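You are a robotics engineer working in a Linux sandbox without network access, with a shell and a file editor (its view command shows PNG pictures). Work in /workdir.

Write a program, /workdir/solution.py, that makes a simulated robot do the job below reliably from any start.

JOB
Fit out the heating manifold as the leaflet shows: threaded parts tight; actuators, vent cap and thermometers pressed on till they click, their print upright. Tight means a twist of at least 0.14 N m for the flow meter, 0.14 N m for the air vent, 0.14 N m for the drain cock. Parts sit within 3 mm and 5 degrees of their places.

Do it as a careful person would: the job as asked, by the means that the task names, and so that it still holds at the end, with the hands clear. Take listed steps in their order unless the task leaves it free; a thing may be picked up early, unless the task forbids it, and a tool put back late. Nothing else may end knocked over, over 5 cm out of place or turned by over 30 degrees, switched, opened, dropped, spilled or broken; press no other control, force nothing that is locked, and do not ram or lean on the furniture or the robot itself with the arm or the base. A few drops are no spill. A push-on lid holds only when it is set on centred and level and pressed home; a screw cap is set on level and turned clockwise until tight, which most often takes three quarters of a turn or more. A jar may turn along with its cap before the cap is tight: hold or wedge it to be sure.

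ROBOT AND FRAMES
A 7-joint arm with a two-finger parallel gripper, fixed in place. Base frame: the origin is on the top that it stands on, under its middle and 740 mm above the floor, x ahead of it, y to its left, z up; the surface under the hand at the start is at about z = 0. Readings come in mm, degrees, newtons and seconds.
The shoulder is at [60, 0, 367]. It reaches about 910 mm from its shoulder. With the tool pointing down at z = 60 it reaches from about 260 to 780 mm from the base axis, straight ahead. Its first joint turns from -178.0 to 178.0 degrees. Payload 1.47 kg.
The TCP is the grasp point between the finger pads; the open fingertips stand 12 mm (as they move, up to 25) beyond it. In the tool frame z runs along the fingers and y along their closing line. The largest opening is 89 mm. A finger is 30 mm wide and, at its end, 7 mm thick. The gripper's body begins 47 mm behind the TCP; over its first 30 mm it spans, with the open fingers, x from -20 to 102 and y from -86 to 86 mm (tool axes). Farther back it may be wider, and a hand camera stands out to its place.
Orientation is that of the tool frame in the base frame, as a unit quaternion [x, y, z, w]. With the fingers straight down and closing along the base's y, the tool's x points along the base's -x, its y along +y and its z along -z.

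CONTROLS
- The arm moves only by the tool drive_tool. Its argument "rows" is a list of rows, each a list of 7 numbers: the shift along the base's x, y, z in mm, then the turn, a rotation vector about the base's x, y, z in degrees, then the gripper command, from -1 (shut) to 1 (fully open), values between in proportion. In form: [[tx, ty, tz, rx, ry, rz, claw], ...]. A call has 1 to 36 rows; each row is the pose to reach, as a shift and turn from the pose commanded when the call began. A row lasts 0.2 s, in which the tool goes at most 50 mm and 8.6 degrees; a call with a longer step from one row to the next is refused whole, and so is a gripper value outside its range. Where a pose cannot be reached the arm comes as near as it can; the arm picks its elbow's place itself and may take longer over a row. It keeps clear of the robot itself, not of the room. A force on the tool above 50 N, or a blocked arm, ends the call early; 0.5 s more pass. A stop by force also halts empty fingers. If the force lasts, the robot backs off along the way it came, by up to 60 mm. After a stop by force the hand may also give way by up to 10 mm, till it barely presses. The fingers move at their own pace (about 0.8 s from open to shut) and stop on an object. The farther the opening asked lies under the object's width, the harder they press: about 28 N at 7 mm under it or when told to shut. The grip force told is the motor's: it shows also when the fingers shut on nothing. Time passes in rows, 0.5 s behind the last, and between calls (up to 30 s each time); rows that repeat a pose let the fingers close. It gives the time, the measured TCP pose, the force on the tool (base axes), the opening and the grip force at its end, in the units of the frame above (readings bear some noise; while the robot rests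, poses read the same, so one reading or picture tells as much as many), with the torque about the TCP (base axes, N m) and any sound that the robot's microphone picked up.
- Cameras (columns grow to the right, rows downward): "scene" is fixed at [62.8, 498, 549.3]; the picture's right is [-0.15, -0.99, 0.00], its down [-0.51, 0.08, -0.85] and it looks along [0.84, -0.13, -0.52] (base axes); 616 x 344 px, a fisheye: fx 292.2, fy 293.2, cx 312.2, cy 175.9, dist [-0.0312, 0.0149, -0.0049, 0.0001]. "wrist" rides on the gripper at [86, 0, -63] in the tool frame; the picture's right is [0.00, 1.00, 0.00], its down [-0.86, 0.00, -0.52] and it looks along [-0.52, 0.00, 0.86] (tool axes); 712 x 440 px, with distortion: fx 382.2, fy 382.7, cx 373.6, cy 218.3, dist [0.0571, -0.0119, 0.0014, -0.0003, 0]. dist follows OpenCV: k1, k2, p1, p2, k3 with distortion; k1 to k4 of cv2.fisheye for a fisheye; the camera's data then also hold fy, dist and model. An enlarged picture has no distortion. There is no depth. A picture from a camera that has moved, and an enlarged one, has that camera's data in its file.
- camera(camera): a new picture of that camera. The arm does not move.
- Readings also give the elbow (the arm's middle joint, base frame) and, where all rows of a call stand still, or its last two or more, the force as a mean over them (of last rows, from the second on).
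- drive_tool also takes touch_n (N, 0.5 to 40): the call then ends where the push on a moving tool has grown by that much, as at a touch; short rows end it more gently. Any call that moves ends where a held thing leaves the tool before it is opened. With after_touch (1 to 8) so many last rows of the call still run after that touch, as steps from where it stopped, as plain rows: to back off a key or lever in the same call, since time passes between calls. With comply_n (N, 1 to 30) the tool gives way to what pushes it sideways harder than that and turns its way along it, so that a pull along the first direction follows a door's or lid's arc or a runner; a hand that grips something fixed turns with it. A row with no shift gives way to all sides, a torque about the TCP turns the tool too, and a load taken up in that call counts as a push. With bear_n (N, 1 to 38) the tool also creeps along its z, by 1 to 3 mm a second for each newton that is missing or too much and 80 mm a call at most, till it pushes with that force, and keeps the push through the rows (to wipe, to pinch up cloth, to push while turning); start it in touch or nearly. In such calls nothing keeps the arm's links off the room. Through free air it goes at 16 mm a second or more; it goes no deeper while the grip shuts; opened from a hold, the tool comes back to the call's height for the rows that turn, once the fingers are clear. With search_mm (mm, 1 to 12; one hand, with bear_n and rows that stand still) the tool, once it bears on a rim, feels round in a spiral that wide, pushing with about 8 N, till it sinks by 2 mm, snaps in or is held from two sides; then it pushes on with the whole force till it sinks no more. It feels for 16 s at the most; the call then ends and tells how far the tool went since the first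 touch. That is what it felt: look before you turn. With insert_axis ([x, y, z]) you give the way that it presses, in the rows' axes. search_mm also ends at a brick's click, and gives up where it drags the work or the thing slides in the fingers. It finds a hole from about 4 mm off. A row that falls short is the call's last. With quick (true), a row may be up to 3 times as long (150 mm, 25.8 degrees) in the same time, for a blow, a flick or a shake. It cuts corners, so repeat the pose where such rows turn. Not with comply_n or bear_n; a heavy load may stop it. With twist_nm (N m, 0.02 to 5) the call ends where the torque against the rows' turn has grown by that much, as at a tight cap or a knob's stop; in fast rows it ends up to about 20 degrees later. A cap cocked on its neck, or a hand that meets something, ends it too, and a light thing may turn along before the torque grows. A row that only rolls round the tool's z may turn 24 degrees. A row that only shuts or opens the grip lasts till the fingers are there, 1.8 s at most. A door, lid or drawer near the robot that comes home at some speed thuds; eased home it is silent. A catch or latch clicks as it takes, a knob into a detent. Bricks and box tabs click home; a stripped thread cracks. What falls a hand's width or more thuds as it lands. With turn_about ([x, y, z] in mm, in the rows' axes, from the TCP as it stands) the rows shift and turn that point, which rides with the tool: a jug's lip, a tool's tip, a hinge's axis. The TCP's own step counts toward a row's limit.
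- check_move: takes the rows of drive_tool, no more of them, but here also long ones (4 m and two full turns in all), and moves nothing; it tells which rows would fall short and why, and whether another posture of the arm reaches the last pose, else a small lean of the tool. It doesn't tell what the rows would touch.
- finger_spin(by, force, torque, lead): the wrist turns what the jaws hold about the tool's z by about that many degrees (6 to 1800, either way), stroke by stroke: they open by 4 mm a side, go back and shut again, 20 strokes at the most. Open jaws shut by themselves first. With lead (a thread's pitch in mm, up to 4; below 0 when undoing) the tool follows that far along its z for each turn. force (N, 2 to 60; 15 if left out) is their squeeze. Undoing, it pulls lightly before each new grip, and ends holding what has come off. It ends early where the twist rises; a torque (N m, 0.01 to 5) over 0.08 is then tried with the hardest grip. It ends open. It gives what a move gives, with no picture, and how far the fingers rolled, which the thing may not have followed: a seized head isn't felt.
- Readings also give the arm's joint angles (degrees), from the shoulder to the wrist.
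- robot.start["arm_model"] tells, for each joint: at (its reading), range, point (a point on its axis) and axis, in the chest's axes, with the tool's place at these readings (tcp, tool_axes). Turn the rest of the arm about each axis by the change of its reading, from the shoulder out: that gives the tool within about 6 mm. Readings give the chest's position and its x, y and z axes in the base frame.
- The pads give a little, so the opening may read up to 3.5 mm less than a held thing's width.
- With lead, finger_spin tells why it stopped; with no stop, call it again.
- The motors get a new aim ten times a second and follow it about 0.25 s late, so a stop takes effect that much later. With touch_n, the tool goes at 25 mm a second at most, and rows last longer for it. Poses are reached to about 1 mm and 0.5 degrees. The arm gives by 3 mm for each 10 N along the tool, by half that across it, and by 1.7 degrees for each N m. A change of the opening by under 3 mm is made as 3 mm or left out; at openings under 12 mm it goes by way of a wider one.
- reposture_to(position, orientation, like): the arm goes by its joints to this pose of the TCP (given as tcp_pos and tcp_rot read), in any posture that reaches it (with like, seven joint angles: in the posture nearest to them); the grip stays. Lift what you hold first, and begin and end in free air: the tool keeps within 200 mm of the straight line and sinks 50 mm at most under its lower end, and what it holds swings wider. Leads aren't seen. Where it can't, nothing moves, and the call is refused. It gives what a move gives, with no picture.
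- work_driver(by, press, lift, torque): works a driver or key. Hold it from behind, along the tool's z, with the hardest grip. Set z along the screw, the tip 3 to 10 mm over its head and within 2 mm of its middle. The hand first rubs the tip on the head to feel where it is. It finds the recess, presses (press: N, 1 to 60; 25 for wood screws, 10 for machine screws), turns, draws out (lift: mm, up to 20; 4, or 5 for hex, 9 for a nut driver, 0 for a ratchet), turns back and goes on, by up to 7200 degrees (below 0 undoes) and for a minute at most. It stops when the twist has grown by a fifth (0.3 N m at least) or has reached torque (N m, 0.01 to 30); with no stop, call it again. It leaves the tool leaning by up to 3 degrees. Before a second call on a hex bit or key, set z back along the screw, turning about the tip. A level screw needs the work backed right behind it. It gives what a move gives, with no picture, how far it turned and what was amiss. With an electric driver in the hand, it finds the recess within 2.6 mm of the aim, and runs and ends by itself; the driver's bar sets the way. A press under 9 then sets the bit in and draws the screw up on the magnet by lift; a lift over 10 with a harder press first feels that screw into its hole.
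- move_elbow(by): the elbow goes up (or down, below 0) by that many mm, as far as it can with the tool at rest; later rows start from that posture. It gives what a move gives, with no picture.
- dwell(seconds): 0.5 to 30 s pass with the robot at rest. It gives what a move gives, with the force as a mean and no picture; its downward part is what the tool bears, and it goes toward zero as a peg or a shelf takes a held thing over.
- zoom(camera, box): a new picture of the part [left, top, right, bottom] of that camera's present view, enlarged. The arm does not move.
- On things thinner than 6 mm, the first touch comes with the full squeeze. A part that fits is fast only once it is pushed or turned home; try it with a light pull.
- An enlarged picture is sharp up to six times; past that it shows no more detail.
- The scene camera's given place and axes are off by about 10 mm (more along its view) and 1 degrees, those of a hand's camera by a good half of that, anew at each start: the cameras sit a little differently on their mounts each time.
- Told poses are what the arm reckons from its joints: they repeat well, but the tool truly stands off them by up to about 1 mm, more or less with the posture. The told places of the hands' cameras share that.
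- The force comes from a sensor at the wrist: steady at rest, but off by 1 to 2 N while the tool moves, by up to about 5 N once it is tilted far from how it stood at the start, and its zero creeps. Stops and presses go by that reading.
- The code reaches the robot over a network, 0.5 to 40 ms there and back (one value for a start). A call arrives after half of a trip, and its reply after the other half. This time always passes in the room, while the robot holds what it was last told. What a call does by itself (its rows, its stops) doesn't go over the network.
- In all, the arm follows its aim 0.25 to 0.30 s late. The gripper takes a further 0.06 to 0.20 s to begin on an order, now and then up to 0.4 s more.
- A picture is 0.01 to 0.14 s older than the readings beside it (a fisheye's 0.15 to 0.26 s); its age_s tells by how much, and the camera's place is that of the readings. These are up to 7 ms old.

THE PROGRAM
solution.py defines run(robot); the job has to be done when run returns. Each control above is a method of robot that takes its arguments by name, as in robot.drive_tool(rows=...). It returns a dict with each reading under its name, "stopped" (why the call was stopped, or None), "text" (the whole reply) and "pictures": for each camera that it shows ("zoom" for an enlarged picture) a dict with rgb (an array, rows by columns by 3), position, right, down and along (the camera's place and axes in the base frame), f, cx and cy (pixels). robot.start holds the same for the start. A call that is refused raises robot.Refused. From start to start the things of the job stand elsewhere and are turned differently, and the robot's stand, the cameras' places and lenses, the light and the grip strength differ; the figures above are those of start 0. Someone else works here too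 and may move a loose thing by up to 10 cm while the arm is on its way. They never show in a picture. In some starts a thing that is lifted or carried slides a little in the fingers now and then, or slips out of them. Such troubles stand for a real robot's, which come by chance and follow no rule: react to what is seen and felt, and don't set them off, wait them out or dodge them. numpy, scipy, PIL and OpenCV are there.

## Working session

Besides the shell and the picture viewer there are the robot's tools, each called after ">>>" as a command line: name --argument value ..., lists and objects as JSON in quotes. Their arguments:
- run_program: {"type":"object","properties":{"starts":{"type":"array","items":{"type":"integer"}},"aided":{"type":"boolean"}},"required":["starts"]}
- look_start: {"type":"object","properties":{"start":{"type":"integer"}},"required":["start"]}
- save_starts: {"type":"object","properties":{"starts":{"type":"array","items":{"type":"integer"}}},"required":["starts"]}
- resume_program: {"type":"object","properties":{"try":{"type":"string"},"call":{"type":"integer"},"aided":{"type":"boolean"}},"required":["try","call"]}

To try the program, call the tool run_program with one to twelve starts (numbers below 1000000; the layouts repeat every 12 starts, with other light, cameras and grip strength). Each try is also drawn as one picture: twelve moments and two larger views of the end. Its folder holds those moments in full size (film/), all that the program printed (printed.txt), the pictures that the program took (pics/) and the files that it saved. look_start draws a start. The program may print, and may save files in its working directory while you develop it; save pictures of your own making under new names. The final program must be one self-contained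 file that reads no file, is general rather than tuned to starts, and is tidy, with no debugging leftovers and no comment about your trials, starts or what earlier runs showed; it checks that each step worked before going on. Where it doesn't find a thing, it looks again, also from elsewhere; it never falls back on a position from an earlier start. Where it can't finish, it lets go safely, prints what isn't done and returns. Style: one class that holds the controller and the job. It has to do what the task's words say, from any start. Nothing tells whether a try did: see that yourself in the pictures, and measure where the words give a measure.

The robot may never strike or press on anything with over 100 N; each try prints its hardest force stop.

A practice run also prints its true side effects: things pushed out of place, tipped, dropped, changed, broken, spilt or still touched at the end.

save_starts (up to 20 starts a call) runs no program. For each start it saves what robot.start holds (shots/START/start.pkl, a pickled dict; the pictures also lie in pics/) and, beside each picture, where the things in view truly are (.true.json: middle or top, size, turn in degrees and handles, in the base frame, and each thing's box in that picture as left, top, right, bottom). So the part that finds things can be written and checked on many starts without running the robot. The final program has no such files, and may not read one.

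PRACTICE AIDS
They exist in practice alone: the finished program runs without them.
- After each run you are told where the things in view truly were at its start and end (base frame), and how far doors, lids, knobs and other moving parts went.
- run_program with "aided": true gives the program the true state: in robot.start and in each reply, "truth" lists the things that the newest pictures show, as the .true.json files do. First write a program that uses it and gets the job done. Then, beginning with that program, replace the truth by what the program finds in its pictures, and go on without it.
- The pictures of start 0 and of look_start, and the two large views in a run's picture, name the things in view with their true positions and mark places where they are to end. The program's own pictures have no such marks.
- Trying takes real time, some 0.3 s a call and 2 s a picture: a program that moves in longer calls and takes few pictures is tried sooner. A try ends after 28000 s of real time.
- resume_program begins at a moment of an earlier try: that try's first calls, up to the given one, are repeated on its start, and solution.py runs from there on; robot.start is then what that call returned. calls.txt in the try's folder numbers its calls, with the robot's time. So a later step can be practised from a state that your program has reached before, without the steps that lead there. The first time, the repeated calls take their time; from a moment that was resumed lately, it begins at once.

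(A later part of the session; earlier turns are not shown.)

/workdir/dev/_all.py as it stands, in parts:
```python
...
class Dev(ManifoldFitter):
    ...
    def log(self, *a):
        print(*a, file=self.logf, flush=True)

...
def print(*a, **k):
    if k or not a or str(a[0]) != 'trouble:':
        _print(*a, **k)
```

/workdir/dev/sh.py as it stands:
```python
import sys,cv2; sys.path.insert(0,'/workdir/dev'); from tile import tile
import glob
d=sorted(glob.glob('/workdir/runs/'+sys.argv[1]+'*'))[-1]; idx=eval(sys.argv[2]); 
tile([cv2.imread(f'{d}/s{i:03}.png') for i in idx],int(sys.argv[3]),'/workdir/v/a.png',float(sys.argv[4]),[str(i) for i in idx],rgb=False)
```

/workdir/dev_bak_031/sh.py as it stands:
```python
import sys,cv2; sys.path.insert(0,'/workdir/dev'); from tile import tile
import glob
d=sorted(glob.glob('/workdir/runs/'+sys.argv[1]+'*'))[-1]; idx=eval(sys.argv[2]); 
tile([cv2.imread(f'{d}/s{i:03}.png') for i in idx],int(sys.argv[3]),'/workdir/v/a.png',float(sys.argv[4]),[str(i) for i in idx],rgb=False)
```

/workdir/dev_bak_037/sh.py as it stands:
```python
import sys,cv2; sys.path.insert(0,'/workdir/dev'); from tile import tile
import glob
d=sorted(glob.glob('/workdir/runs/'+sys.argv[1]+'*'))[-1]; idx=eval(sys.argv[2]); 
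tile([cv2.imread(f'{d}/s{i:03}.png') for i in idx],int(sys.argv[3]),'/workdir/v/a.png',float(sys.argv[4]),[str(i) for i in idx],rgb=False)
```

```bash
cd /workdir && sed -n 1,330p dev/b_vis.py
```

```text
# ---------------------------------------------------------------- the parts

TABLE, BRASS, WHITE, DARK, STEEL, RED, BLUE, GREEN, WOOD = range(9)


def thermometer_outline(colour):
    return [(0, 0, STEEL), (0, 3, STEEL), (16, 3, colour), (16, 18.7, colour), (16.8, 19.5, colour),
            (27.7, 19.5, colour), (29, 18.3, colour), (29, 16.9, WHITE), (29, 0, WHITE)]


# outline: (height, radius, material from there on), from the foot outwards and up; nut: heights of the hexagon;
# marks: (material, height, radius) of the patch to look for; rests: the tilts in which it can come to rest.
KINDS = {
    'flow meter': Record(
        outline=[(0, 0, BRASS), (0, 6.5, BRASS), (1, 7.5, BRASS), (9, 7.5, BRASS), (9, 12, BRASS), (17, 12, BRASS),
                 (17, 10.5, DARK), (28, 10.5, DARK), (29, 9.5, DARK), (29, 7.5, WHITE), (60, 7.5, WHITE),
                 (61, 6.5, WHITE), (61, 0, WHITE)],
        nut=(9, 17), mark=(WHITE, 45, 9), rests=(96, 0)),
    'drain cock': Record(
        outline=[(0, 0, BRASS), (0, 6.5, BRASS), (1, 7.5, BRASS), (9, 7.5, STEEL), (9, 12.5, STEEL), (18, 12.5, STEEL),
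                 (43, 12.5, GREEN), (43, 14.3, GREEN), (54, 14.3, GREEN), (55, 13, GREEN), (55, 0, GREEN)],
        nut=(9, 18), mark=(GREEN, 49, 9), rests=(87, 180, 0)),
    'air vent': Record(
        outline=[(0, 0, BRASS), (0, 6.5, BRASS), (1, 7.5, BRASS), (9, 7.5, BRASS), (9, 11, BRASS), (16, 11, BRASS),
                 (21, 16.5, BRASS), (50, 16.5, BRASS), (50, 17.3, BRASS), (55, 17.3, BRASS), (55, 4, BRASS),
                 (63, 4, BRASS), (63, 0, BRASS)],
        nut=(9, 16), mark=(BRASS, 34, 17), rests=(88, 0)),
    'actuator': Record(
        outline=[(8, 0, DARK), (8, 15.5, DARK), (0, 15.5, DARK), (0, 19.5, DARK), (9, 19.5, WHITE), (9, 20, WHITE),
                 (27, 20, WHITE), (48.5, 20, WHITE), (51, 17, WHITE), (51, 11, BLUE), (53, 10.5, BLUE), (53, 0, BLUE)],
        nut=None, mark=(WHITE, 30, 20), rests=(90, 0, 180)),
    'valve insert': Record(
        outline=[(0, 0, BRASS), (0, 5.6, BRASS), (1.4, 7, BRASS), (3, 7, BRASS), (4.5, 7, BRASS), (9.6, 7, BRASS),
                 (11.1, 7, BRASS), (15, 7, BRASS), (15, 11, BRASS), (24.1, 11, BRASS), (25, 10.1, BRASS),
                 (25, 1.6, STEEL), (29, 1.6, STEEL), (29, 0, STEEL)],
        nut=None, mark=(BRASS, 20, 11), rests=(0, 74, 90)),
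    'lock ring': Record(
        outline=[(0, 10.6, RED), (0, 15.1, RED), (13.5, 15.1, RED), (14, 14.4, RED), (14, 11.9, RED), (12.8, 10.6, RED),
                 (0, 10.6, RED)],
        nut=None, mark=(RED, 8, 16), rests=(0, 90)),
    'vent cap': Record(
        outline=[(8, 0, DARK), (8, 4.3, DARK), (0, 4.3, DARK), (0, 7.5, DARK), (12.2, 7.5, DARK), (14, 6, DARK),
                 (14, 0, DARK)],
        nut=None, mark=(DARK, 9, 7), rests=(0, 90, 180)),
    'red thermometer': Record(outline=thermometer_outline(RED), nut=None, mark=(RED, 24, 30), rests=(0, 44, 90, 180)),
    'blue thermometer': Record(outline=thermometer_outline(BLUE), nut=None, mark=(BLUE, 24, 30), rests=(0, 44, 90, 180)),
}


def length(kind):
    return max(point[0] for point in KINDS[kind].outline)


def resting(kind, tilt, spots):
    """Feet and axes of a part that rests on the table, for rows of (x, y of its middle, bearing of its axis)."""
    lean, way = np.radians(tilt), np.radians(spots[:, 2])
    axes = np.c_[np.sin(lean) * np.cos(way), np.sin(lean) * np.sin(way), np.full(len(way), np.cos(lean))]
    feet = spots - axes * length(kind) / 2
    feet[:, 2] = max(r * np.sin(lean) - h * np.cos(lean) for h, r, _ in KINDS[kind].outline)
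    return feet, axes


def underside(kind, feet, axes):
    """The height of a part's lowest point, for one pose or a stack of them."""
    heights, radii, _ = np.array(KINDS[kind].outline).T
    return (feet[..., 2:] + heights * axes[..., 2:] - radii * np.hypot(axes[..., :1], axes[..., 1:2])).min(-1)


def circle(radius, height, degrees):
    """Points of a level circle and its directions there."""
    c, s = np.cos(np.radians(degrees)), np.sin(np.radians(degrees))
    return np.c_[radius * c, radius * s, height + 0 * c], np.c_[-s, c, 0 * c]


@lru_cache(maxsize=None)
def appearance(kind, slope):
    """Coloured spots and edges that a part shows to a camera that is slope degrees off its axis, towards its x."""
    outline, nut, cell = np.array(KINDS[kind].outline, float), KINDS[kind].nut, 0.8
    skin, paint, edges = [], [], []
    for (h0, r0, material), (h1, r1, _) in zip(outline, outline[1:]):
        for share in np.linspace(0, 1, 2 + int(np.hypot(h1 - h0, r1 - r0) / 0.5)):
            radius = r0 + share * (r1 - r0)
            skin.append(circle(radius, h0 + share * (h1 - h0), np.linspace(0, 360, 2 + int(radius * 13)))[0])
            paint += [material] * len(skin[-1])
        if r0 > 2 and not (nut and nut[0] <= h0 <= nut[1] and r0 > 10.7):
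            edges.append(circle(r0, h0, np.arange(0, 360, 170 / r0)))
            if r0 == r1 and abs(h1 - h0) > 3.5 and 10 < slope < 170:
                heights = np.arange(min(h0, h1) + 1, max(h0, h1), 1.5)
                edges += [(np.c_[0 * heights, side * r0 + 0 * heights, heights], np.tile(Z, (len(heights), 1)))
                          for side in (1, -1)]
    skin, paint, seen = np.vstack(skin), np.array(paint, int), turn(Y * slope)
    middle = Z * length(kind) / 2

    def cells(points):
        return tuple(np.rint((points - middle) @ seen[:, :2] / cell + 56).astype(int).T)

    order = np.argsort(skin @ seen[:, 2])
    front = np.full((113, 113), -1)
    front[cells(skin[order])] = order
    covered = (front >= 0).astype(np.uint8)
    depth = cv2.erode(np.where(covered, skin[front] @ seen[:, 2], -99), np.ones((3, 3)))
    points, ways = (np.vstack(part) for part in zip(*edges))
    shown = (points @ seen[:, 2] > depth[cells(points)] - 1) & (np.abs(ways @ seen[:, 2]) < 0.9)
    stride = 2 if covered.sum() < 1000 else 3 if covered.sum() < 2000 else 4
    spots = front[::stride, ::stride][front[::stride, ::stride] >= 0]
    gap = cv2.distanceTransform(1 - covered, cv2.DIST_L2, 3)[::stride, ::stride] * cell
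    halo = middle + (np.argwhere((gap > 2) & (gap < 5)) * stride - 56) * cell @ seen[:, :2].T
    return Record(spots=np.vstack([skin[spots], halo]), paint=np.r_[paint[spots], [TABLE] * len(halo)],
                  area=(stride * cell) ** 2, edges=points[shown], ways=ways[shown])


# ---------------------------------------------------------------- pictures

def project(view, points):
    local = (points - view.place) @ view.axes
    return local[..., :2] / np.maximum(local[..., 2:], 1) * view.focal + view.centre


def unproject(view, pixels, height):
    """Where the pixels' rays meet a level plane."""
    rays = np.c_[(np.atleast_2d(pixels) - view.centre) / view.focal, np.ones(len(np.atleast_2d(pixels)))] @ view.axes.T
    return view.place + rays * ((height - view.place[2]) / np.minimum(rays[:, 2:], -0.05))


def sample(image, pixels):
    """Values of an image at pixels[row, column]; zero outside."""
    return cv2.remap(image, pixels.astype(np.float32), None, cv2.INTER_LINEAR)


def soft(x, width):
    return 0.5 + 0.5 * np.tanh(x / width)


def materials(rgb, table_colour, boards):
    """For each material, how well every pixel fits it (-1 to 1), with colours taken relative to the table's.

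    Within the mask boards, wood passes for table.
    """
    logs = np.log(cv2.GaussianBlur(rgb.astype(np.float32), (0, 0), 0.6) / np.float32(table_colour) + 0.08)
    tones = np.dstack([logs[..., 1], logs[..., 0] - logs[..., 1], logs[..., 1] - logs[..., 2]])
    tones[boards] -= np.clip(tones[boards], 0, (0.25, 0, 0.22))
    bare = ((np.hypot(tones[..., 1], tones[..., 2]) < 0.17) & (np.abs(tones[..., 0]) < 0.55)).astype(np.float32)[..., None]
    nearby = cv2.blur(tones * bare, (61, 61)) / (cv2.blur(bare, (61, 61))[..., None] + 0.05)
    light, warm, yellow = np.moveaxis(tones, 2, 0)
    shade, local_warm, local_yellow = np.moveaxis(tones - nearby, 2, 0)
    red = soft(warm - 0.22 - 0.6 * np.maximum(yellow, 0), 0.1)
    green = soft(-warm - 0.45, 0.1) * soft(yellow + 0.2, 0.1)
    blue = soft(-yellow - 0.48, 0.07)
    grey = soft(-local_warm - local_yellow - 0.19, 0.07) * soft(-yellow - 0.06, 0.06) * (1 - green) * (1 - blue)
    glare = soft(light - 0.65, 0.12) * (0.55 + 0.45 * soft(yellow + 0.2, 0.08)) * soft(warm + 0.4, 0.05)
    brass = np.maximum(soft(yellow - 0.2, 0.08) * (1 - red) * (1 - green), glare)
    table = soft(0.15 - np.hypot(local_warm, local_yellow), 0.05) * soft(0.5 - shade, 0.12)
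    white = grey * soft(light - 0.1, 0.2)
    dark = np.maximum(grey * soft(0.3 - shade, 0.2), 0.7 * soft(-0.7 - shade, 0.2) * (1 - red) * (1 - brass))
    wood = soft(light - 0.3, 0.12) * soft(yellow + 0.08, 0.08)
    return 2 * np.stack([table, brass, white, dark, np.maximum(grey, 0.48 * table), red, blue, green, wood]) - 1


def brownish(rgb):
    """The pixels that may be the table's top."""
    pixels = rgb[::4, ::4].reshape(-1, 3) + 1.0
    ratios = pixels[:, :2] / pixels[:, 1:]
    return pixels[((ratios > 1.16) & (ratios < 1.7)).all(1) & (pixels[:, 1] > 45)]


def edge_field(rgb, blur=1.0):
    """Every pixel's edge, with its direction's angle doubled and its strength between 0 and 1."""
    logs = cv2.GaussianBlur(np.log(rgb.astype(np.float32) + 25), (0, 0), blur)
    dx, dy = cv2.Sobel(logs, -1, 1, 0), cv2.Sobel(logs, -1, 0, 1)
    field = np.dstack([(dy * dy - dx * dx).sum(2), -2 * (dx * dy).sum(2)])
    return field / (np.linalg.norm(field, axis=2, keepdims=True) + 0.5)


def colour_fit(view, fits, points, paint):
    """How well the pixel of each point in points[guess, point] fits its paint."""
    column, row = np.moveaxis(np.rint(project(view, points)).astype(int), -1, 0)
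    return fits[paint, np.clip(row, 0, fits.shape[1] - 1), np.clip(column, 0, fits.shape[2] - 1)]


def edge_fit(view, points, ways):
    """How well the picture's edges follow the directions ways at points[guess, point]."""
    pixels = project(view, points)
    dx, dy = np.moveaxis(unit(project(view, points + ways) - pixels), -1, 0)
    field = sample(view.edges, pixels)
    return field[..., 0] * (dx * dx - dy * dy) + field[..., 1] * 2 * dx * dy


def facing(view, kind, feet, axes):
    """A part's appearance in a view, and for each guess at its pose the frame that it rides in."""
    sight = view.place - feet - axes * length(kind) / 2
    across = unit(np.cross(axes, sight) + 1e-6)
    frames = np.stack([np.cross(across, axes), across, axes], 1)
    return appearance(kind, 6 * round(angle(axes[0], sight[0]) / 6)), frames


def part_colour_score(view, fits, kind, feet, axes):
    """For each guess, the area in square mm that agrees with the part less the area that does not."""
    looks, frames = facing(view, kind, feet, axes)
    agree = colour_fit(view, fits, looks.spots @ frames + feet[:, None], looks.paint)
    return np.where(looks.paint == TABLE, 0.25 * (agree - np.abs(agree)), agree).sum(1) * looks.area


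def part_edge_score(view, kind, feet, axes):
    looks, frames = facing(view, kind, feet, axes)
    return edge_fit(view, looks.edges @ frames + feet[:, None], looks.ways @ frames).mean(1)


def climb(score, start, spread, rounds=5, tries=60):
    """Random search for the best score near start; score takes a stack of guesses."""
    random = np.random.default_rng(0)
    best, spread = np.array(start, float), np.array(spread, float)
    for _ in range(rounds):
        guesses = best + spread * np.vstack([0 * best, random.normal(size=(tries, len(best)))])
        scores = score(guesses)
        best, spread = guesses[scores.argmax()], spread * 0.55
    return best, scores.max()


def corners(solid):
    """Points whose hull is the solid."""
    if solid[15]:
        rim = circle(1, 0, np.arange(0, 360, 20))[0]
    else:
        rim = np.array([[1, 1, 0], [1, -1, 0], [-1, -1, 0], [-1, 1, 0]])
    return solid[:3] + np.vstack([rim + Z, rim - Z]) * solid[12:15] @ solid[3:12].reshape(3, 3).T


def cover(view, hulls):
    """Mask of the pixels that the hulls of the point sets cover."""
    mask = np.zeros(view.rgb.shape[:2], np.uint8)
    for points in hulls:
        depth = (points - view.place) @ view.axes[:, 2] - 10
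        ahead = depth > 0
        if not ahead.any():
            continue
        share = (depth[ahead, None] / (depth[ahead, None] - depth[~ahead]))[..., None]
        cut = points[ahead, None] + share * (points[~ahead] - points[ahead, None])
        pixels = project(view, np.vstack([points[ahead], cut.reshape(-1, 3)]))
        cv2.fillConvexPoly(mask, cv2.convexHull(np.rint(pixels).astype(np.int32)), 1)
    return mask > 0


def hand_hulls(opening):
    """Point sets in the tool frame whose hulls take in the fingers and their links."""
    hulls = []
    for side in (1, -1):
        for stations in (((-1, 12.5, -1, 8), (12, 16, -1, 8), (21, 16, -1, 10)),
                         ((21, 16, -1, 18), (46, 16, -1, 20)),
                         ((44, 18, -1, 30), (70, 20, -30, 48), (100, 20, -30, 48))):
            hulls.append(np.array([(x, side * (opening / 2 + y), fingertip(opening) - back)
                                   for back, half, inner, outer in stations for x in (half, -half) for y in (inner, outer)]))
    return hulls


def camera_axes(picture):
    return Rotation.from_matrix(np.c_[picture['right'], picture['down'], picture['along']]).as_matrix()


def make_view(picture, tool_pos, tool_rot, opening):
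    """A picture without its distortion, with the pose of the hand that took it."""
    rgb = picture['rgb']
    focal, centre = np.array([picture['f'], picture.get('fy', picture['f'])]), np.array([picture['cx'], picture['cy']])
    valid = np.ones(rgb.shape[:2], np.uint8)
    if 'dist' in picture:
        lens = np.array([[focal[0], 0, centre[0]], [0, focal[1], centre[1]], [0, 0, 1]])
        maps = cv2.initUndistortRectifyMap(lens, np.array(picture['dist']), None, lens, rgb.shape[1::-1], cv2.CV_32FC1)
        rgb = cv2.remap(rgb, *maps, cv2.INTER_CUBIC, borderMode=cv2.BORDER_REPLICATE)
        valid = cv2.remap(valid, *maps, cv2.INTER_NEAREST)
    valid[[0, -1]] = valid[:, [0, -1]] = 0
    return Record(rgb=rgb, told_focal=focal, centre=centre, valid=valid > 0, tool_pos=tool_pos, tool_rot=tool_rot,
                  opening=opening)


def aim(view, mount):
    """Sets a view's camera from the mount: place, rotation vector and per cent of focal length."""
    view.place = view.tool_pos + view.tool_rot @ mount[:3]
    view.axes = view.tool_rot @ turn(mount[3:6])
    view.focal = view.told_focal * (1 + mount[6] / 100)
    return view


def develop(view, table_colour, holders=()):
    """Works out a view's materials and edges, blank where the hand is in the way."""
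    clear = view.valid & ~cover(view, [hull @ view.tool_rot.T + view.tool_pos for hull in hand_hulls(view.opening)])
    view.clear = clear
    view.fits = (materials(view.rgb, table_colour, cover(view, map(corners, holders))) * clear).astype(np.float16)
    view.edges = edge_field(view.rgb) * clear[..., None]
    return view


def masked(view, mask):
    """A copy of a view that is blank outside a mask."""
    return Record(**{**vars(view), 'fits': view.fits * mask, 'edges': view.edges * mask[..., None]})


def peaks(image, blur, least):
    """Pixels (column, row) where the blurred image has a local maximum, the highest first."""
    smooth = cv2.GaussianBlur(image.astype(np.float32), (0, 0), blur)
    rows, columns = np.nonzero((smooth > least) & (smooth >= cv2.dilate(smooth, np.ones((int(2 * blur) | 3,) * 2))))
    kept = []
    for pixel in np.c_[columns, rows][np.argsort(-smooth[rows, columns])[:400]]:
        if all(np.hypot(*(pixel - other)) > 2 * blur for other in kept):
            kept.append(pixel)
    return np.array(kept, float).reshape(-1, 2)


# ---------------------------------------------------------------- the manifold and its surroundings

THREADED, VALVE, WELL = (68, (8.5, 9.2, 12.5, 13)), (72, (7, 8.2, 13.8, 15)), (74, (3.3, 4.4, 7.5))
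PORTS = [(np.array([x, y, form[0]], float), form[1])
         for x, middle in ((48, THREADED), (-48, VALVE))
         for y, form in ((-120, THREADED), (-60, middle), (0, middle), (60, middle), (120, WELL))]


def carried(places, points, shifted=True):
    """Points of a thing on the table in the base frame, for rows of its (x, y, yaw)."""
    places = np.atleast_2d(places)
    return points @ np.swapaxes(about_z(np.radians(places[:, 2])), 1, 2) + shifted * places[:, None] * [1, 1, 0]


def patch(xs, ys, z, material):
    return [(x, y, z, material) for x in xs for y in ys]


def manifold_spots():
    spots = patch((45, 48, 51), range(152, 188, 3), 67, RED) + patch((-45, -48, -51), range(152, 188, 3), 67, BLUE)
    spots += patch((-58, -48, -38, 38, 48, 58), [y + d for y in (-90, -30, 30, 90) for d in (-6, 6)], 57, STEEL)
    for place, radii in PORTS:
```

```bash
cd /workdir && sed -n 330,700p dev/b_vis.py
```

```text
    for place, radii in PORTS:
        spots += [(*point, BRASS) for point in place + circle(radii[-1] - 2, 0, np.arange(0, 360, 40))[0]]
    return np.array(spots)


def paint_score(views, spots, places):
    """Mean agreement of coloured spots (x, y, z, material) with the views that see them, for rows of (x, y, yaw)."""
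    agree = np.stack([colour_fit(view, view.fits, carried(places, spots[:, :3]), spots[:, 3].astype(int))
                      for view in views]).astype(float)
    return (agree.sum(0) / np.maximum(np.abs(agree).sum(0), 0.8)).mean(1)


def line_score(views, lines, places):
    """Mean agreement of straight edges, given by their ends, with the views, for rows of (x, y, yaw)."""
    points = np.vstack([np.linspace(a, b, 30) for a, b in lines])
    ways = np.repeat([unit(np.subtract(b, a)) for a, b in lines], 30, 0)
    return sum(edge_fit(view, carried(places, points), carried(places, ways, False)).mean(1) for view in views)


def find_manifold(view):
    """Rough (x, y, yaw) of the manifold from its red and blue handles, or None."""
    spots, found = manifold_spots(), [(None, 0.45)]
    reds, blues = (unproject(view, peaks(view.fits[colour] > 0, 5, 0.25), 67) for colour in (RED, BLUE))
    for red in reds:
        for blue in blues:
            if abs(np.linalg.norm(red - blue) - 96) < 14:
                yaw = bearing(red - blue)
                guess = np.r_[((red + blue) / 2 - 169 * heading(yaw + 90))[:2], yaw]
                found.append(climb(lambda places: paint_score([view], spots, places), guess, (10, 10, 3), 6, 150))
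    return max(found, key=lambda item: item[1])[0]


def find_leaflet(views, manifold):
    """(x, y, yaw) of the leaflet, which stands like a tent behind the manifold, or None."""
    face = [(-96.5 * (1 - share), y, 265 * share, WHITE) for share in (0.02, 0.1, 0.25, 0.5) for y in range(-204, 205, 24)]
    spots = np.array(face + patch((-103, -115), range(-200, 201, 20), 0, TABLE)
                     + patch((-95, -85, -75), (-235, -218, 218, 235), 0, TABLE))
    lines = [((-96.5, -210, 0), (-96.5, 210, 0))] + [((-96.5, y, 0), (0, y, 265)) for y in (-210, 210)]
    guess = manifold + 300 * heading(manifold[2])
    place, score = climb(lambda places: paint_score(views, spots, places), guess, (50, 60, 10), 7, 300)
    return climb(lambda places: line_score(views, lines, places), place, (4, 6, 1), 5, 200)[0] if score > 0.4 else None


def find_holders(views, manifold):
    """(x, y, yaw) of the two wooden boards on the table."""
    spots = np.array(patch((-48, -24, 0, 24, 48), range(-82, 83, 18), 14, WOOD)
                     + patch((-66, 66), range(-80, 81, 16), 0, TABLE) + patch(range(-48, 49, 16), (-101, 101), 0, TABLE))
    rim = [(-55, -90, 14), (55, -90, 14), (55, 90, 14), (-55, 90, 14)]
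    lines = list(zip(rim, rim[1:] + rim[:1]))
    cells = carried(manifold, np.mgrid[-370:370:10, -590:590:10, 14:15].reshape(3, -1).T)
    wood = np.max([colour_fit(view, view.fits, cells, WOOD) - np.maximum(colour_fit(view, view.fits, cells, WHITE), 0)
                   for view in views], 0).reshape(74, 118)
    found = []
    for column, row in peaks(wood > 0, 4, 0.5)[:5].astype(int):
        guesses = np.array([[*cells[0, row * 118 + column, :2], yaw] for yaw in range(0, 180, 15)])
        place, score = climb(lambda places: paint_score(views, spots, places),
                             guesses[paint_score(views, spots, guesses).argmax()], (14, 14, 7), 6, 100)
        if score > 0.45:
            found.append((score, climb(lambda places: line_score(views, lines, places), place, (3, 3, 1.5), 5, 120)[0]))
    return [place for _, place in sorted(found, key=lambda item: -item[0])[:2]]


def placed(place, solids):
    """Solids given in the frame (x, y, yaw) of a thing on the table, in the base frame."""
    rot = turn(Z * place[2])
    return [np.r_[rot @ s[:3] + place * [1, 1, 0], (rot @ s[3:12].reshape(3, 3)).ravel(), s[12:]] for s in solids]


def bracket_solids(place):
    return placed(place, [box([0, y, 2], [96, 14, 2]) for y in (-90, 90)])


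def manifold_solids(place):
    solids = []
    for x in (48, -48):
        solids += [box([x, -3, 38], [19, 150, 18]), box([x, 169, 62], [6, 22, 7])]
        solids += [box([x, y, 10], [19, 14, 10]) for y in (-90, 90)]
        solids += [cylinder(np.array([x, 0, 38.0]), Y, 146, 197, 19.5)]
        solids += [cylinder(np.array([x, y, 38.0]), -X, 0, 34, 12.8) for y in (-60, 0, 60)]
    solids += [cylinder(port, Z, -20, 0, radii[-1]) for port, radii in PORTS]
    solids += [cylinder(port, Z, -20, -10, 19) for port, radii in PORTS if radii == VALVE[1]]
    return placed(place, solids) + bracket_solids(place)


def bench_solids(place):
    """The walls behind and beside the bench that the manifold is screwed to, and what stands at its far end."""
    return placed(place, [box([620, 0, 500], [200, 1200, 500]), box([0, 830, 500], [1200, 200, 500]),
                          box([0, -900, 70], [900, 290, 70]), box([365, -520, 55], [60, 95, 55])])


def leaflet_solids(place):
    faces = [box([side * 48, 0, 132], [4, 212, 143], turn(Y * -20 * side)) for side in (1, -1)]
    return placed(place, faces + [box([0, 0, 70], [40, 210, 70])])


def holder_solid(place, manifold):
    """The board at the ball valves' end is the thinner one."""
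    half = 6 if (place - manifold)[:2] @ heading(manifold[2] + 90)[:2] > 0 else 8
    return placed(place, [box([0, 0, half], [56, 91, half])])[0]


def part_solids(part):
    """Cylinders round a part, the corners of its hexagon included."""
    outline, nut = KINDS[part.kind].outline, KINDS[part.kind].nut
    steps = [(h0, h1, max(r0, r1)) for (h0, r0, _), (h1, r1, _) in zip(outline, outline[1:]) if h1 > h0]
    bands = []
    for low, high, radius in steps:
        radius *= 1.15 if (low, high) == nut else 1
        if bands and abs(bands[-1][2] - radius) < 1.1:
            bands[-1] = (bands[-1][0], high, max(radius, bands[-1][2]))
        else:
            bands.append((low, high, radius))
    return [cylinder(part.foot, part.axis, *band) for band in bands]


def middle(part):
    return part.foot + part.axis * length(part.kind) / 2


@lru_cache(maxsize=None)
def skin(kind):
    """Points all over a part, in its frame."""
    outline = np.array(KINDS[kind].outline, float)[:, :2]
    rings = np.vstack([np.linspace(a, b, 2 + int(np.linalg.norm(b - a) / 2.5)) for a, b in zip(outline, outline[1:])])
    return np.vstack([circle(radius, height, np.linspace(0, 360, 4 + int(3 * radius)))[0] for height, radius in rings])


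def surface(part):
    return part.foot + skin(part.kind) @ frame_along(part.axis).T


def gap_to(solids, part):
    return clearance(solids, surface(part)[None], np.zeros(1))[0]


def overlap(a, b):
    """Whether two sightings are too close to be different parts."""
    if a.kind != b.kind and (a.examined or b.examined):
        return min(gap_to(part_solids(one), other) for one, other in ((a, b), (b, a))) < -4
    ends = [part.foot + part.axis * np.linspace(5, length(part.kind) - 5, 5)[:, None] for part in (a, b)]
    widths = [max(point[1] for point in KINDS[part.kind].outline) for part in (a, b)]
    return np.linalg.norm((ends[0][:, None] - ends[1])[..., :2], axis=-1).min() < max(max(widths), 0.6 * sum(widths))


def loose_part(kind, foot, axis, tilt=None):
    """A stray part does not simply rest on the table; an examined one has been looked at from several sides."""
    return Record(kind=kind, foot=foot, axis=axis, tilt=tilt, trust=0, outline=0, stray=False, examined=False)


def sighting(view, fits, kind, foot, axis):
    """A part at a pose, with how much of it the view shows and how well."""
    looks, frames = facing(view, kind, foot[None], axis[None])
    agree = colour_fit(view, fits, looks.spots @ frames + foot, looks.paint)[0].astype(float)
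    body, shown = looks.paint != TABLE, agree != 0
    groups = [agree[(looks.paint == paint) & shown] for paint in set(looks.paint[body])]
    match = [group.mean() for group in groups if len(group) > 0.08 * body.sum()] or [-1]
    halo, part = agree[~body & shown], loose_part(kind, foot, axis)
    part.shown, part.match, part.apart = shown[body].mean(), np.mean(match), halo.mean() if len(halo) else 0
    part.score = part_colour_score(view, fits, kind, foot[None], axis[None])[0]
    return part


def settle(view, fits, kind, tilt, spot, spread):
    """A sighting of a resting part at the spot near a guess where its edges fit the view best."""
    spot, outline = climb(lambda spots: part_edge_score(view, kind, *resting(kind, tilt, spots)),
                          spot, spread * np.array([1, 1, 3 * bool(tilt % 180)]), 4 + (spread > 1), int(60 * spread ** 1.7))
    (foot,), (axis,) = resting(kind, tilt, spot[None])
    part = sighting(view, fits, kind, foot, axis)
    part.tilt, part.outline = tilt, outline
    part.worth = part.score * (outline + 0.1) ** 2 * (1 if tilt == KINDS[kind].rests[0] else 0.7)
    return part


def parts_at(view, fits, kind, tilt, pixel):
    """Sightings of a part that rests with a tilt and has its mark near a pixel."""
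    def score(spots):
        return part_colour_score(view, fits, kind, *resting(kind, tilt, spots))

    _, height, radius = KINDS[kind].mark
    steps = (-14, -7, 0, 7, 14) if radius > 20 else (-5, 0, 5)
    guesses = []
    for way in range(0, 360, 30) if tilt % 180 else [0]:
        (foot,), (axis,) = resting(kind, tilt, np.array([[0.0, 0, way]]))
        mark = foot + axis * height
        spots = np.r_[(unproject(view, pixel, mark[2])[0] - mark)[:2], way] + [(x, y, 0) for x in steps for y in steps]
        scores = score(spots)
        guesses.append((scores.max(), spots[scores.argmax()]))
    guesses.sort(key=lambda guess: -guess[0])
    other_way = [guess for guess in guesses if angle(heading(guess[1][2]), heading(guesses[0][1][2])) > 100]
    for best, spot in guesses[:1] + other_way[:1]:
        if best > -60 and best >= min(guesses[0][0], 0.6 * guesses[0][0]):
            spot = climb(score, spot, (3, 3, 10 * bool(tilt % 180)), 4, 40)[0]
            (foot,), (axis,) = resting(kind, tilt, spot[None])
            part = sighting(view, fits, kind, foot, axis)
            if part.match > 0.1 and part.shown > 0.45 and part.score > 30:
                yield settle(view, fits, kind, tilt, spot, 0.9)


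def marks(view, fits, kind):
    """The pixels at which a view may show the mark of a kind of part."""
    material, _, radius = KINDS[kind].mark
    scale = view.focal[0] * max(-view.axes[2, 2], 0.5) / view.place[2]
    return peaks(fits[material] > 0, 0.5 * radius * scale, 2.4 / radius if radius > 20 else 0.18)[:12]


def find_parts(view, fits, kinds):
    """The parts that a view shows resting on the table."""
    found = []
    for kind in kinds:
        for pixel in marks(view, fits, kind):
            for tilt in KINDS[kind].rests:
                found += parts_at(view, fits, kind, tilt, pixel)
    kept = []
    for part in sorted(found, key=lambda part: -part.worth):
        if part.outline > 0.12 and not any(overlap(part, other) for other in kept):
            kept.append(part)
    return [part for part in kept if part.match > 0.25 and part.apart > 0.2 and part.shown > 0.6
            and part.outline > (0.15 if part.kind == 'air vent' else 0.33)]


def find_stray(views, kind, point):
    """The part, lying any way at all, that fits several views best with its mark somewhere near a point."""
    material, height, radius = KINDS[kind].mark
    half = length(kind) / 2

    def poses(rows):
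        axes = unit(rows[:, 3:])
        return rows[:, :3] - axes * half, axes

    def sunk(rows):
        return np.maximum(0, -0.5 - underside(kind, *poses(rows)))

    def colours(rows):
        return np.mean([part_colour_score(view, view.fits, kind, *poses(rows)) for view in views], 0) - 30 * sunk(rows)

    def edges(rows):
        return np.mean([part_edge_score(view, kind, *poses(rows)) for view in views], 0) - 0.05 * sunk(rows)

    cells = point * [1, 1, 0] + np.mgrid[-18:19:3, -18:19:3, 8:80:3].reshape(3, -1).T
    blurred = [cv2.GaussianBlur((view.fits[material] > 0).astype(np.float32), (0, 0),
                                0.5 * radius * view.focal[0] / np.linalg.norm(view.place - point)) for view in views]
    mark = cells[sum(np.sqrt(sample(image, project(view, cells)[None])[0]) for image, view in zip(blurred, views)).argmax()]
    shifts = np.mgrid[-1:2, -1:2, -2:2].reshape(3, -1).T * np.clip(0.35 * radius, 4, 8)
    guesses = []
    for tilt in range(0, 181, 30):
        for way in range(0, 360, 30) if tilt % 180 else [0]:
            axis = turn(heading(way) * tilt)[:, 2]
            rows = np.c_[mark + axis * (half - height) + shifts, np.tile(axis, (len(shifts), 1))]
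            scores = colours(rows)
            guesses.append((scores.max(), rows[scores.argmax()]))
    starts, found = [], []
    for _, row in sorted(guesses, key=lambda guess: -guess[0]):
        if len(starts) < 8 and all(angle(row[3:], other[3:]) > 40 for other in starts):
            starts.append(row)
    for row in starts:
        row = climb(colours, row, (3, 3, 3, 0.2, 0.2, 0.2), 4, 80)[0]
        for spread in (2.5, 1):
            row, fit = climb(edges, np.r_[row[:3], unit(row[3:])], spread * np.array([1, 1, 1, 0.05, 0.05, 0.05]), 4, 120)
        if kind == 'lock ring' and row[5] < 0:
            row[3:] *= -1
        found.append((max(colours(row[None])[0], 1) * (fit + 0.1) ** 2, fit, *poses(row[None])))
    _, fit, (foot,), (axis,) = max(found, key=lambda item: item[0])
    seen = [sighting(view, view.fits, kind, foot, axis) for view in views]
    shown = np.array([part.shown for part in seen]) + 1e-3
    part = loose_part(kind, foot, axis, angle(axis, Z))
    part.outline = fit / max(shown.mean(), 0.55)
    part.worth = part.outline + 0.25 * np.average([part.match for part in seen], weights=shown)
    return part


def find_rim(view, middle, radii, reach):
    """Best middle of level concentric edges within reach of a guess, and how well they show."""
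    points, ways = (np.vstack(part) for part in zip(*(circle(r, 0, np.arange(0, 360, 12)) for r in radii)))
    for span in (reach, reach / 8):
        steps = np.linspace(-span, span, 17)
        middles = middle + np.array([(x, y, 0) for x in steps for y in steps])
        scores = edge_fit(view, middles[:, None] + points, ways).mean(1)
        middle = middles[scores.argmax()]
    return middle, scores.max()


def calibrate(views, mount, place):
    """Refines the camera's mount and the manifold's place together, from the ports' rims in all views."""
    guess = first = np.r_[mount, place]
    ports = np.array([port for port, _ in PORTS])
    for reach in (14, 5, 2):
        sightings = []
        for view in views:
            aim(view, guess[:7])
            seen = []
            for k, port in enumerate(carried(guess[7:], ports)[0]):
                if sample(view.clear.astype(np.float32), project(view, port + circle(16, 0, np.arange(0, 360, 45))[0])[None]).min() > 0.9:
                    middle, score = find_rim(view, port, PORTS[k][1], reach)
                    if score > 0.2:
                        seen.append((k, project(view, middle)))
            if seen:
                sightings.append((view, [k for k, _ in seen], np.array([pixel for _, pixel in seen])))

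        def misses(x):
            world = carried(x[7:], ports)[0]
            errors = [(project(aim(view, x[:7]), world[seen]) - pixels).ravel() for view, seen, pixels in sightings]
            return np.concatenate(errors + [(x - first)[:7] / [30, 30, 30, 6, 6, 6, 1]])

        result = least_squares(misses, guess, loss='cauchy', f_scale=0.7)
        guess = result.x
    for view in views:
        aim(view, guess[:7])
    return guess[:7], guess[7:], int((np.abs(result.fun[:-7]) < 0.7).sum()) // 2


def dial_marks():
    """Points on a dial's ticks and letters and on the blank between them, with the print upright along y."""
    strokes = [(-7.8, -7.4, -4.4, -7.4), (-6.1, -7.4, -6.1, -10.9), (-3.4, -7.3, -3.4, -10.9), (0.4, -7.3, 0.4, -10.9),
               (3.5, -7.3, 3.5, -10.9), (5.2, -7.3, 5.2, -10.9), (0.8, -7.4, 2, -10.7), (3.1, -7.4, 2, -10.7),
               (5.6, -7.4, 7.2, -7.4), (5.6, -9.2, 7.2, -9.2)] + [(-3, y, -0.8, y) for y in (-7.4, -9, -10.7)]
    letters = np.vstack([np.linspace((a, b, 0), (c, d, 0), 4) for a, b, c, d in strokes])
    ticks = np.vstack([circle(r, 0, np.arange(-30, 211, 30))[0] for r in np.linspace(12.8, 15.6, 8)])
    blank = np.vstack([circle(r, 0, np.r_[-15:200:30, 225:316:10])[0] for r in (13.5, 15)])
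    return np.vstack([letters, ticks]), blank


def read_dial(view, centre):
    """The bearing in which a level dial's print points up, and how clearly the view shows it."""
    scale = view.focal[0] / np.linalg.norm(view.place - centre)
    grey = view.rgb[..., 0].astype(np.float32)
    paper = cv2.morphologyEx(grey, cv2.MORPH_CLOSE, np.ones((int(1.6 * scale) | 1,) * 2))
    ink = np.tanh((paper - grey) / (paper + 20) / 0.12) * (paper > 70) * view.clear
    inked, blank = dial_marks()

    def score(guesses, blur):
        image = cv2.GaussianBlur(ink.astype(np.float32), (0, 0), blur * scale)
        dark, light = (sample(image, project(view, centre + guesses[:, None, :3] + points @ about_z(np.radians(-guesses[:, 3]))))
                       for points in (inked, blank))
        return dark.mean(1) - light.mean(1)

    guesses = np.mgrid[-2.5:2.6:0.5, -2.5:2.6:0.5, 0:1, 0:360:2].reshape(4, -1).T
    guess = guesses[score(guesses, 0.35).argmax()]
    guess, clarity = climb(lambda rows: score(rows, 0.15), guess, (0.4, 0.4, 0.8, 1.5), 6, 300)
    return guess[3] + 90, clarity
```

```bash
cd /workdir && python3 dev/sh.py 039_start17 "[14,23]" 2 1.0; grep -a -A3 "^34 shot\|^3[0-9] .*shot" runs/039_start17/log.txt | head -3; ls runs/039_start17/*.png | head -20 | tr '\n' ' '
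```

```text
31 shot 14
32 t=68 repos [ 20  10   2 134 -16  40  90] p [466.5 130.  163.1] F [-0.1, -0.3, -0.2] T [0.05, -0.03, 0.01] w 75.9 g 0.1 |  
33 t=69 repos [  6  20   6 134   4  28  61] p [485.4 103.8 101.5] F [-0.2, -0.1, -0.6] T [0.01, -0.03, -0.02] w 75.9 g 0.0 |  
runs/039_start17/film.png runs/039_start17/s001.png runs/039_start17/s002.png runs/039_start17/s003.png runs/039_start17/s004.png runs/039_start17/s005.png runs/039_start17/s006.png runs/039_start17/s007.png runs/039_start17/s008.png runs/039_start17/s009.png runs/039_start17/s010.png runs/039_start17/s011.png runs/039_start17/s012.png runs/039_start17/s013.png runs/039_start17/s014.png runs/039_start17/s015.png runs/039_start17/s016.png runs/039_start17/s017.png runs/039_start17/s018.png runs/039_start17/s019.png 
```

View /workdir/v/a.png

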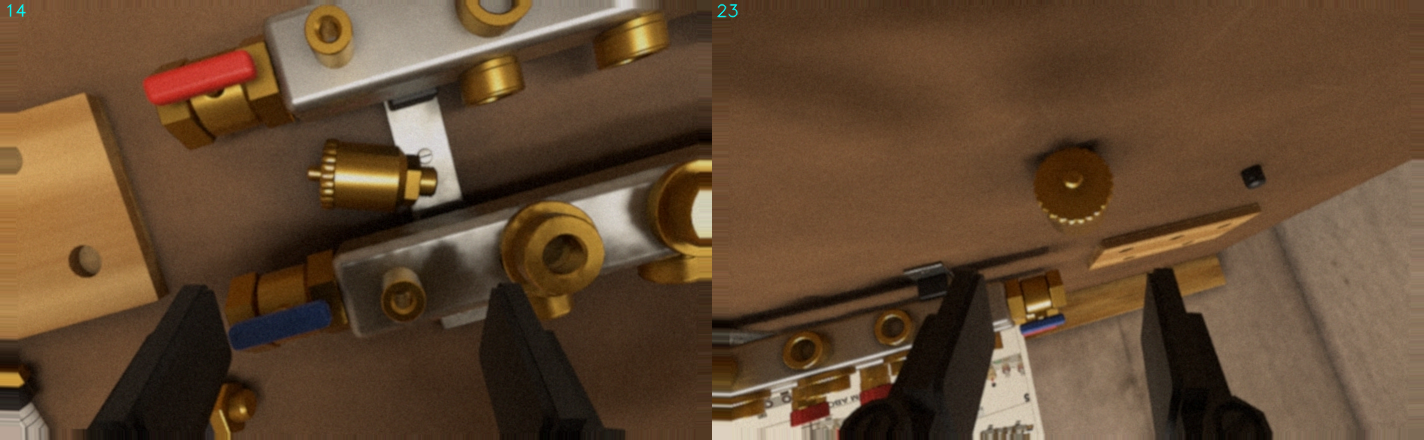

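```bash
cd /workdir && cat dev/b_grip.py; python3 - <<'E'
import re,numpy as np
L={}
for l in open('runs/039_start17/log.txt'):
    m=re.match(r'(\d+) t=.* p \[([^\]]*)\] F \[([^\]]*)\] T \[([^\]]*)\]',l)
    if m: L[int(m[1])]=[np.array([float(x) for x in re.split('[ ,]+',g.strip())]) for g in m.groups()[1:]]
F0,T0=L[531][1:]
for k in (533,542,551,561,569,579,587,597,606):
    p,F,T=L[k]; F=F-F0;T=T-T0
    print(k,p,F,T.round(2),'contact', (p[:2]+1000*np.array([-T[1],T[0]])/F[2]).round())
E
```

```text
# ---------------------------------------------------------------- grasps

# width: what the fingers close on, between the heights of band; pad: height of the middle of the grip;
# floor: the fingers stay above it.
GRIPS = {
    'flow meter': Record(width=21, band=(17, 28), pad=24, floor=18.5),
    'drain cock': Record(width=28.5, band=(43, 54), pad=48, floor=20),
    'air vent': Record(width=34.5, band=(21, 55), pad=46, floor=20),
    'actuator': Record(width=40, band=(9, 48), pad=38, floor=12),
    'valve insert': Record(width=22, band=(15, 24), pad=23, floor=8),
    'lock ring': Record(width=30.3, band=(0, 14), pad=11, floor=3),
    'vent cap': Record(width=15, band=(0, 12), pad=11.5, floor=3),
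    'red thermometer': Record(width=39, band=(17, 28), pad=25, floor=17),
    'blue thermometer': Record(width=39, band=(17, 28), pad=25, floor=17),
}
SIDE_GRIPS = {'flow meter': Record(width=15, band=(29, 60), pad=41, floor=31)}
LEANS = (0, 15, 30, 45, 55, 65, 75)
ALL_LEANS = LEANS + (90, 105, 120, 135)
UPRIGHT_FIRST = [(0, 0)] + [(lean, flip) for lean in (15, 30, 45) for flip in (0, 1)]
# A slanted hand follows a part that snaps in with less of a blow than an upright one.
SLANTED_FIRST = sorted(UPRIGHT_FIRST, key=lambda item: -item[0])
TABLE_TOP = box([0, 0, -100], [2000, 2000, 100])
HOVER = 70
SWEEPS = (120, 90, 60, 45, 30, 15)


def hold_of(kind, lean, flip):
    """Tool orientation and position in the part's frame, for a hand that leans off the axis towards x."""
    grip, tilt = SIDE_GRIPS.get(kind, GRIPS[kind]) if lean > 20 else GRIPS[kind], turn(Y * lean)
    sine, cosine = tilt[0, 2], tilt[2, 2]
    tip = Z * (grip.pad if lean < 90 else np.mean(grip.band)) - 8 * tilt[:, 2]
    if lean < 90:
        tip[2] = max(tip[2], grip.floor + 15 * sine)
    return Record(kind=kind, width=grip.width, band=grip.band, lean=lean, flip=flip,
                  rot=tilt @ tool_down(180 * flip), pos=tip + tilt[:, 2] * fingertip(grip.width))


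def touch_of(height, opening, lean, flip):
    """Tool orientation and position in the part's frame for fingertips that rest on it at a height."""
    tilt = turn(Y * lean)
    return Record(lean=lean, rot=tilt @ tool_down(180 * flip), pos=Z * height + tilt @ [-15 * bool(lean), 0, fingertip(opening)])


def contact(hold):
    """The length along which the pads touch a held part."""
    heights = np.arange(*hold.band, 0.5)
    x, _, z = ((heights[:, None] * Z - hold.pos) @ hold.rot).T
    back = fingertip(hold.width) - z
    return 0.5 * ((back > 0.5) & (back < 25) & (np.abs(x) < 14.5)).sum()


def part_frames(axis):
    """Frames of a part with that axis, each with its roll off the one whose x points up."""
    up = Z - axis * axis[2]
    if np.linalg.norm(up) < 0.3:
        return [(frame_along(axis) @ turn(Z * roll), 0) for roll in range(0, 360, 15)]
    return [(np.c_[unit(up), np.cross(axis, unit(up)), axis] @ turn(Z * roll), roll) for roll in (0, 15, -15, 30, -30)]


def lowest(spheres, rot, pos):
    return (carry_spheres(spheres, rot, pos)[:, 2] - spheres[:, 3]).min()


def off_table(opening, rot, pos):
    """Whether the hand's links and body stay clear of the table."""
    spheres = hand_spheres(opening)
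    return lowest(spheres[spheres[:, 3] > 10], rot, pos) > 2


def grasps(part, leans):
    """Ways to close the fingers round a part that keep the hand off the table."""
    lying, ground = abs(part.axis[2]) < 0.95, underside(part.kind, part.foot, part.axis)
    for lean in leans:
        for flip in (0, 1) if lean or lying else (0,):
            for frame, roll in part_frames(part.axis):
                hold = hold_of(part.kind, lean, flip)
                rot, fingers = frame @ hold.rot, np.vstack([hand_spheres(hold.width), hand_spheres(hold.width + 14)])
                rise = max(0, ground + 1.5 - lowest(fingers[fingers[:, 3] < 10], rot, part.foot + frame @ hold.pos))
                hold.pos += X * rise / frame[2, 0] if lying else Z * rise / frame[2, 2]
                pos = part.foot + frame @ hold.pos
                if rot[2, 2] < -0.25 and contact(hold) > 4 and off_table(hold.width + 14, rot, pos):
                    cost = 0.15 * lean + 0.6 * abs(roll) + 1.5 * rise + 5 * max(0, 9 - contact(hold))
                    yield Record(hold=hold, rot=rot, pos=pos, back=-rot[:, 2] * HOVER, cost=cost)


def pinch(part, setting):
    """A plain pinch from above, whichever way the part lies, for a setting (yaw, pitch, shift, depth), or None."""
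    frame, rot = part_frames(part.axis)[0][0], tool_down(*setting[:2])
    tip = middle(part) + rot @ [setting[2], 0, setting[3]]
    tip += rot[:, 2] * max(0, underside(part.kind, part.foot, part.axis) + 1.5 + 15 * abs(rot[2, 0]) - tip[2]) / rot[2, 2]
    points = (surface(part) - tip) @ rot
    points = points[(np.abs(points[:, 0]) < 16) & (points[:, 2] < 0.7)]
    if len(points) < 2 or abs(setting[1]) > 50:
        return None
    low, high = points[:, 1].min(), points[:, 1].max()
    sides = [points[np.abs(points[:, 1] - y) < 0.3][:, ::2] for y in (low, high)]
    bite = min(-side[:, 1].min() for side in sides)
    skew = np.linalg.norm(sides[0][:, None] - sides[1], axis=2).min() / (high - low + 1e-6)
    square = skew < 0.25 and max(abs(side[:, 0].mean()) for side in sides) < 12
    # The closing fingers turn a long part that lies askew between them.
    straightens = (length(part.kind) > 25 and abs(part.axis[2]) < 0.35 and abs(part.axis @ rot[:, 1]) < 0.68
                   and ((np.abs(points[:, 0]) < 3) & (points[:, 2] < -8)).any() and np.ptp(points[:, 0]) > 24)
    if bite < 2 or high - low > 76 or not (square or straightens):
        return None
    width = round(high - low)
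    pos = tip + rot @ [0, (low + high) / 2, -fingertip(width)]
    hold = Record(kind=part.kind, width=width, lean=None, flip=None, rot=frame.T @ rot, pos=(pos - part.foot) @ frame)
    cost = (30 * skew if square else 45) + 2 * max(0, 6 - bite) + 0.6 * abs(setting[2]) + 0.05 * abs(setting[1]) + 10 * (width < 6)
    return Record(hold=hold, rot=rot, pos=pos, back=-rot[:, 2] * HOVER, cost=cost, setting=setting)


def pinches(part, solids, near=None):
    """The pinches that leave the hand most room: anywhere, or close to a given setting."""
    def merit(setting):
        grasp = pinch(part, setting)
        if grasp is None or not off_table(grasp.hold.width + 6, grasp.rot, grasp.pos):
            return -1000
        return 8 * sweep_gap(solids, hand_spheres(grasp.hold.width + 6), grasp.rot, grasp.pos, grasp.back / 2, 5) - grasp.cost

    starts = [near]
    if near is None:
        starts = [max((np.array([yaw + by, pitch, shift, depth]) for by in (-15, 0, 15) for shift in (-8, 0, 8)
                       for depth in (-11, -3, 6, 14)), key=merit) for yaw in range(0, 360, 45) for pitch in (0, 20, -20)]
    for start in sorted(starts, key=merit)[-12:]:
        setting, best = climb(lambda rows: np.array([merit(row) for row in rows]), start, (8, 6, 4, 3), 4, 25)
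        if best > -1000:
            yield pinch(part, setting)


def held_spheres(hold):
    """Spheres in the tool frame that take in a held part."""
    spheres = []
    for band in part_solids(Record(kind=hold.kind, foot=np.zeros(3), axis=Z)):
        radius, half = band[12], band[14]
        size = max(min(radius, half), 3)
        rim = circle(radius - size, 0, np.arange(0, 360, 45))[0] if radius > size + 1 else np.zeros((1, 3))
        for height in np.linspace(size - half, half - size, int(half / size + 0.5)) if half > size else [0]:
            spheres += [(*((band[:3] + Z * height + point - hold.pos) @ hold.rot), size) for point in rim]
    return np.array(spheres)


def sweep_gap(solids, spheres, rot, pos, way, cap=12):
    """Least gap of spheres that ride with the tool while it shifts from pos by way."""
    stops = pos + np.linspace(0, 1, 2 + int(np.linalg.norm(way) / 14))[:, None] * way
    return clearance(solids, carry_spheres(spheres, rot, stops), spheres[:, 3], cap).min()


def beside(solids, foot):
    """The solids without those that a part with its foot there stands on or in."""
    return solids[np.linalg.norm(solids[:, :2] - foot[:2], axis=1) > 4]
533 [ 336.3 -108.1  128.7] [-0.6  0.4  7. ] [ 0.09 -0.06 -0.05] contact [345. -95.]
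542 [ 334.7 -109.3  129. ] [-0.3 -0.1  7.1] [ 0.1  -0.02  0.02] contact [338. -95.]
551 [ 338.3 -106.6  128.8] [-0.9  0.1  9.3] [ 0.17 -0.08 -0.03] contact [347. -88.]
561 [ 333.3 -110.8  129.3] [-0.8  0.8  9.7] [ 0.05 -0.11 -0.05] contact [ 345. -106.]
569 [ 340.  -104.1  129. ] [-0.7 -0.1  6.7] [ 0.11 -0.1  -0.02] contact [355. -88.]
579 [ 331.  -113.9  129.5] [-1.1  0.8  9.4] [ 0.06 -0.13 -0.06] contact [ 345. -108.]
587 [ 341.7 -102.6  129.6] [-0.3  0.4  6.8] [ 0.06 -0.18 -0.07] contact [368. -94.]
597 [ 334.7 -109.2  129. ] [-0.7  0.5  9.4] [ 0.08 -0.09 -0.02] contact [ 344. -101.]
606 [ 334.5 -110.   129. ] [-0.1  0.6  6.8] [ 0.08 -0.15 -0.04] contact [357. -98.]
```

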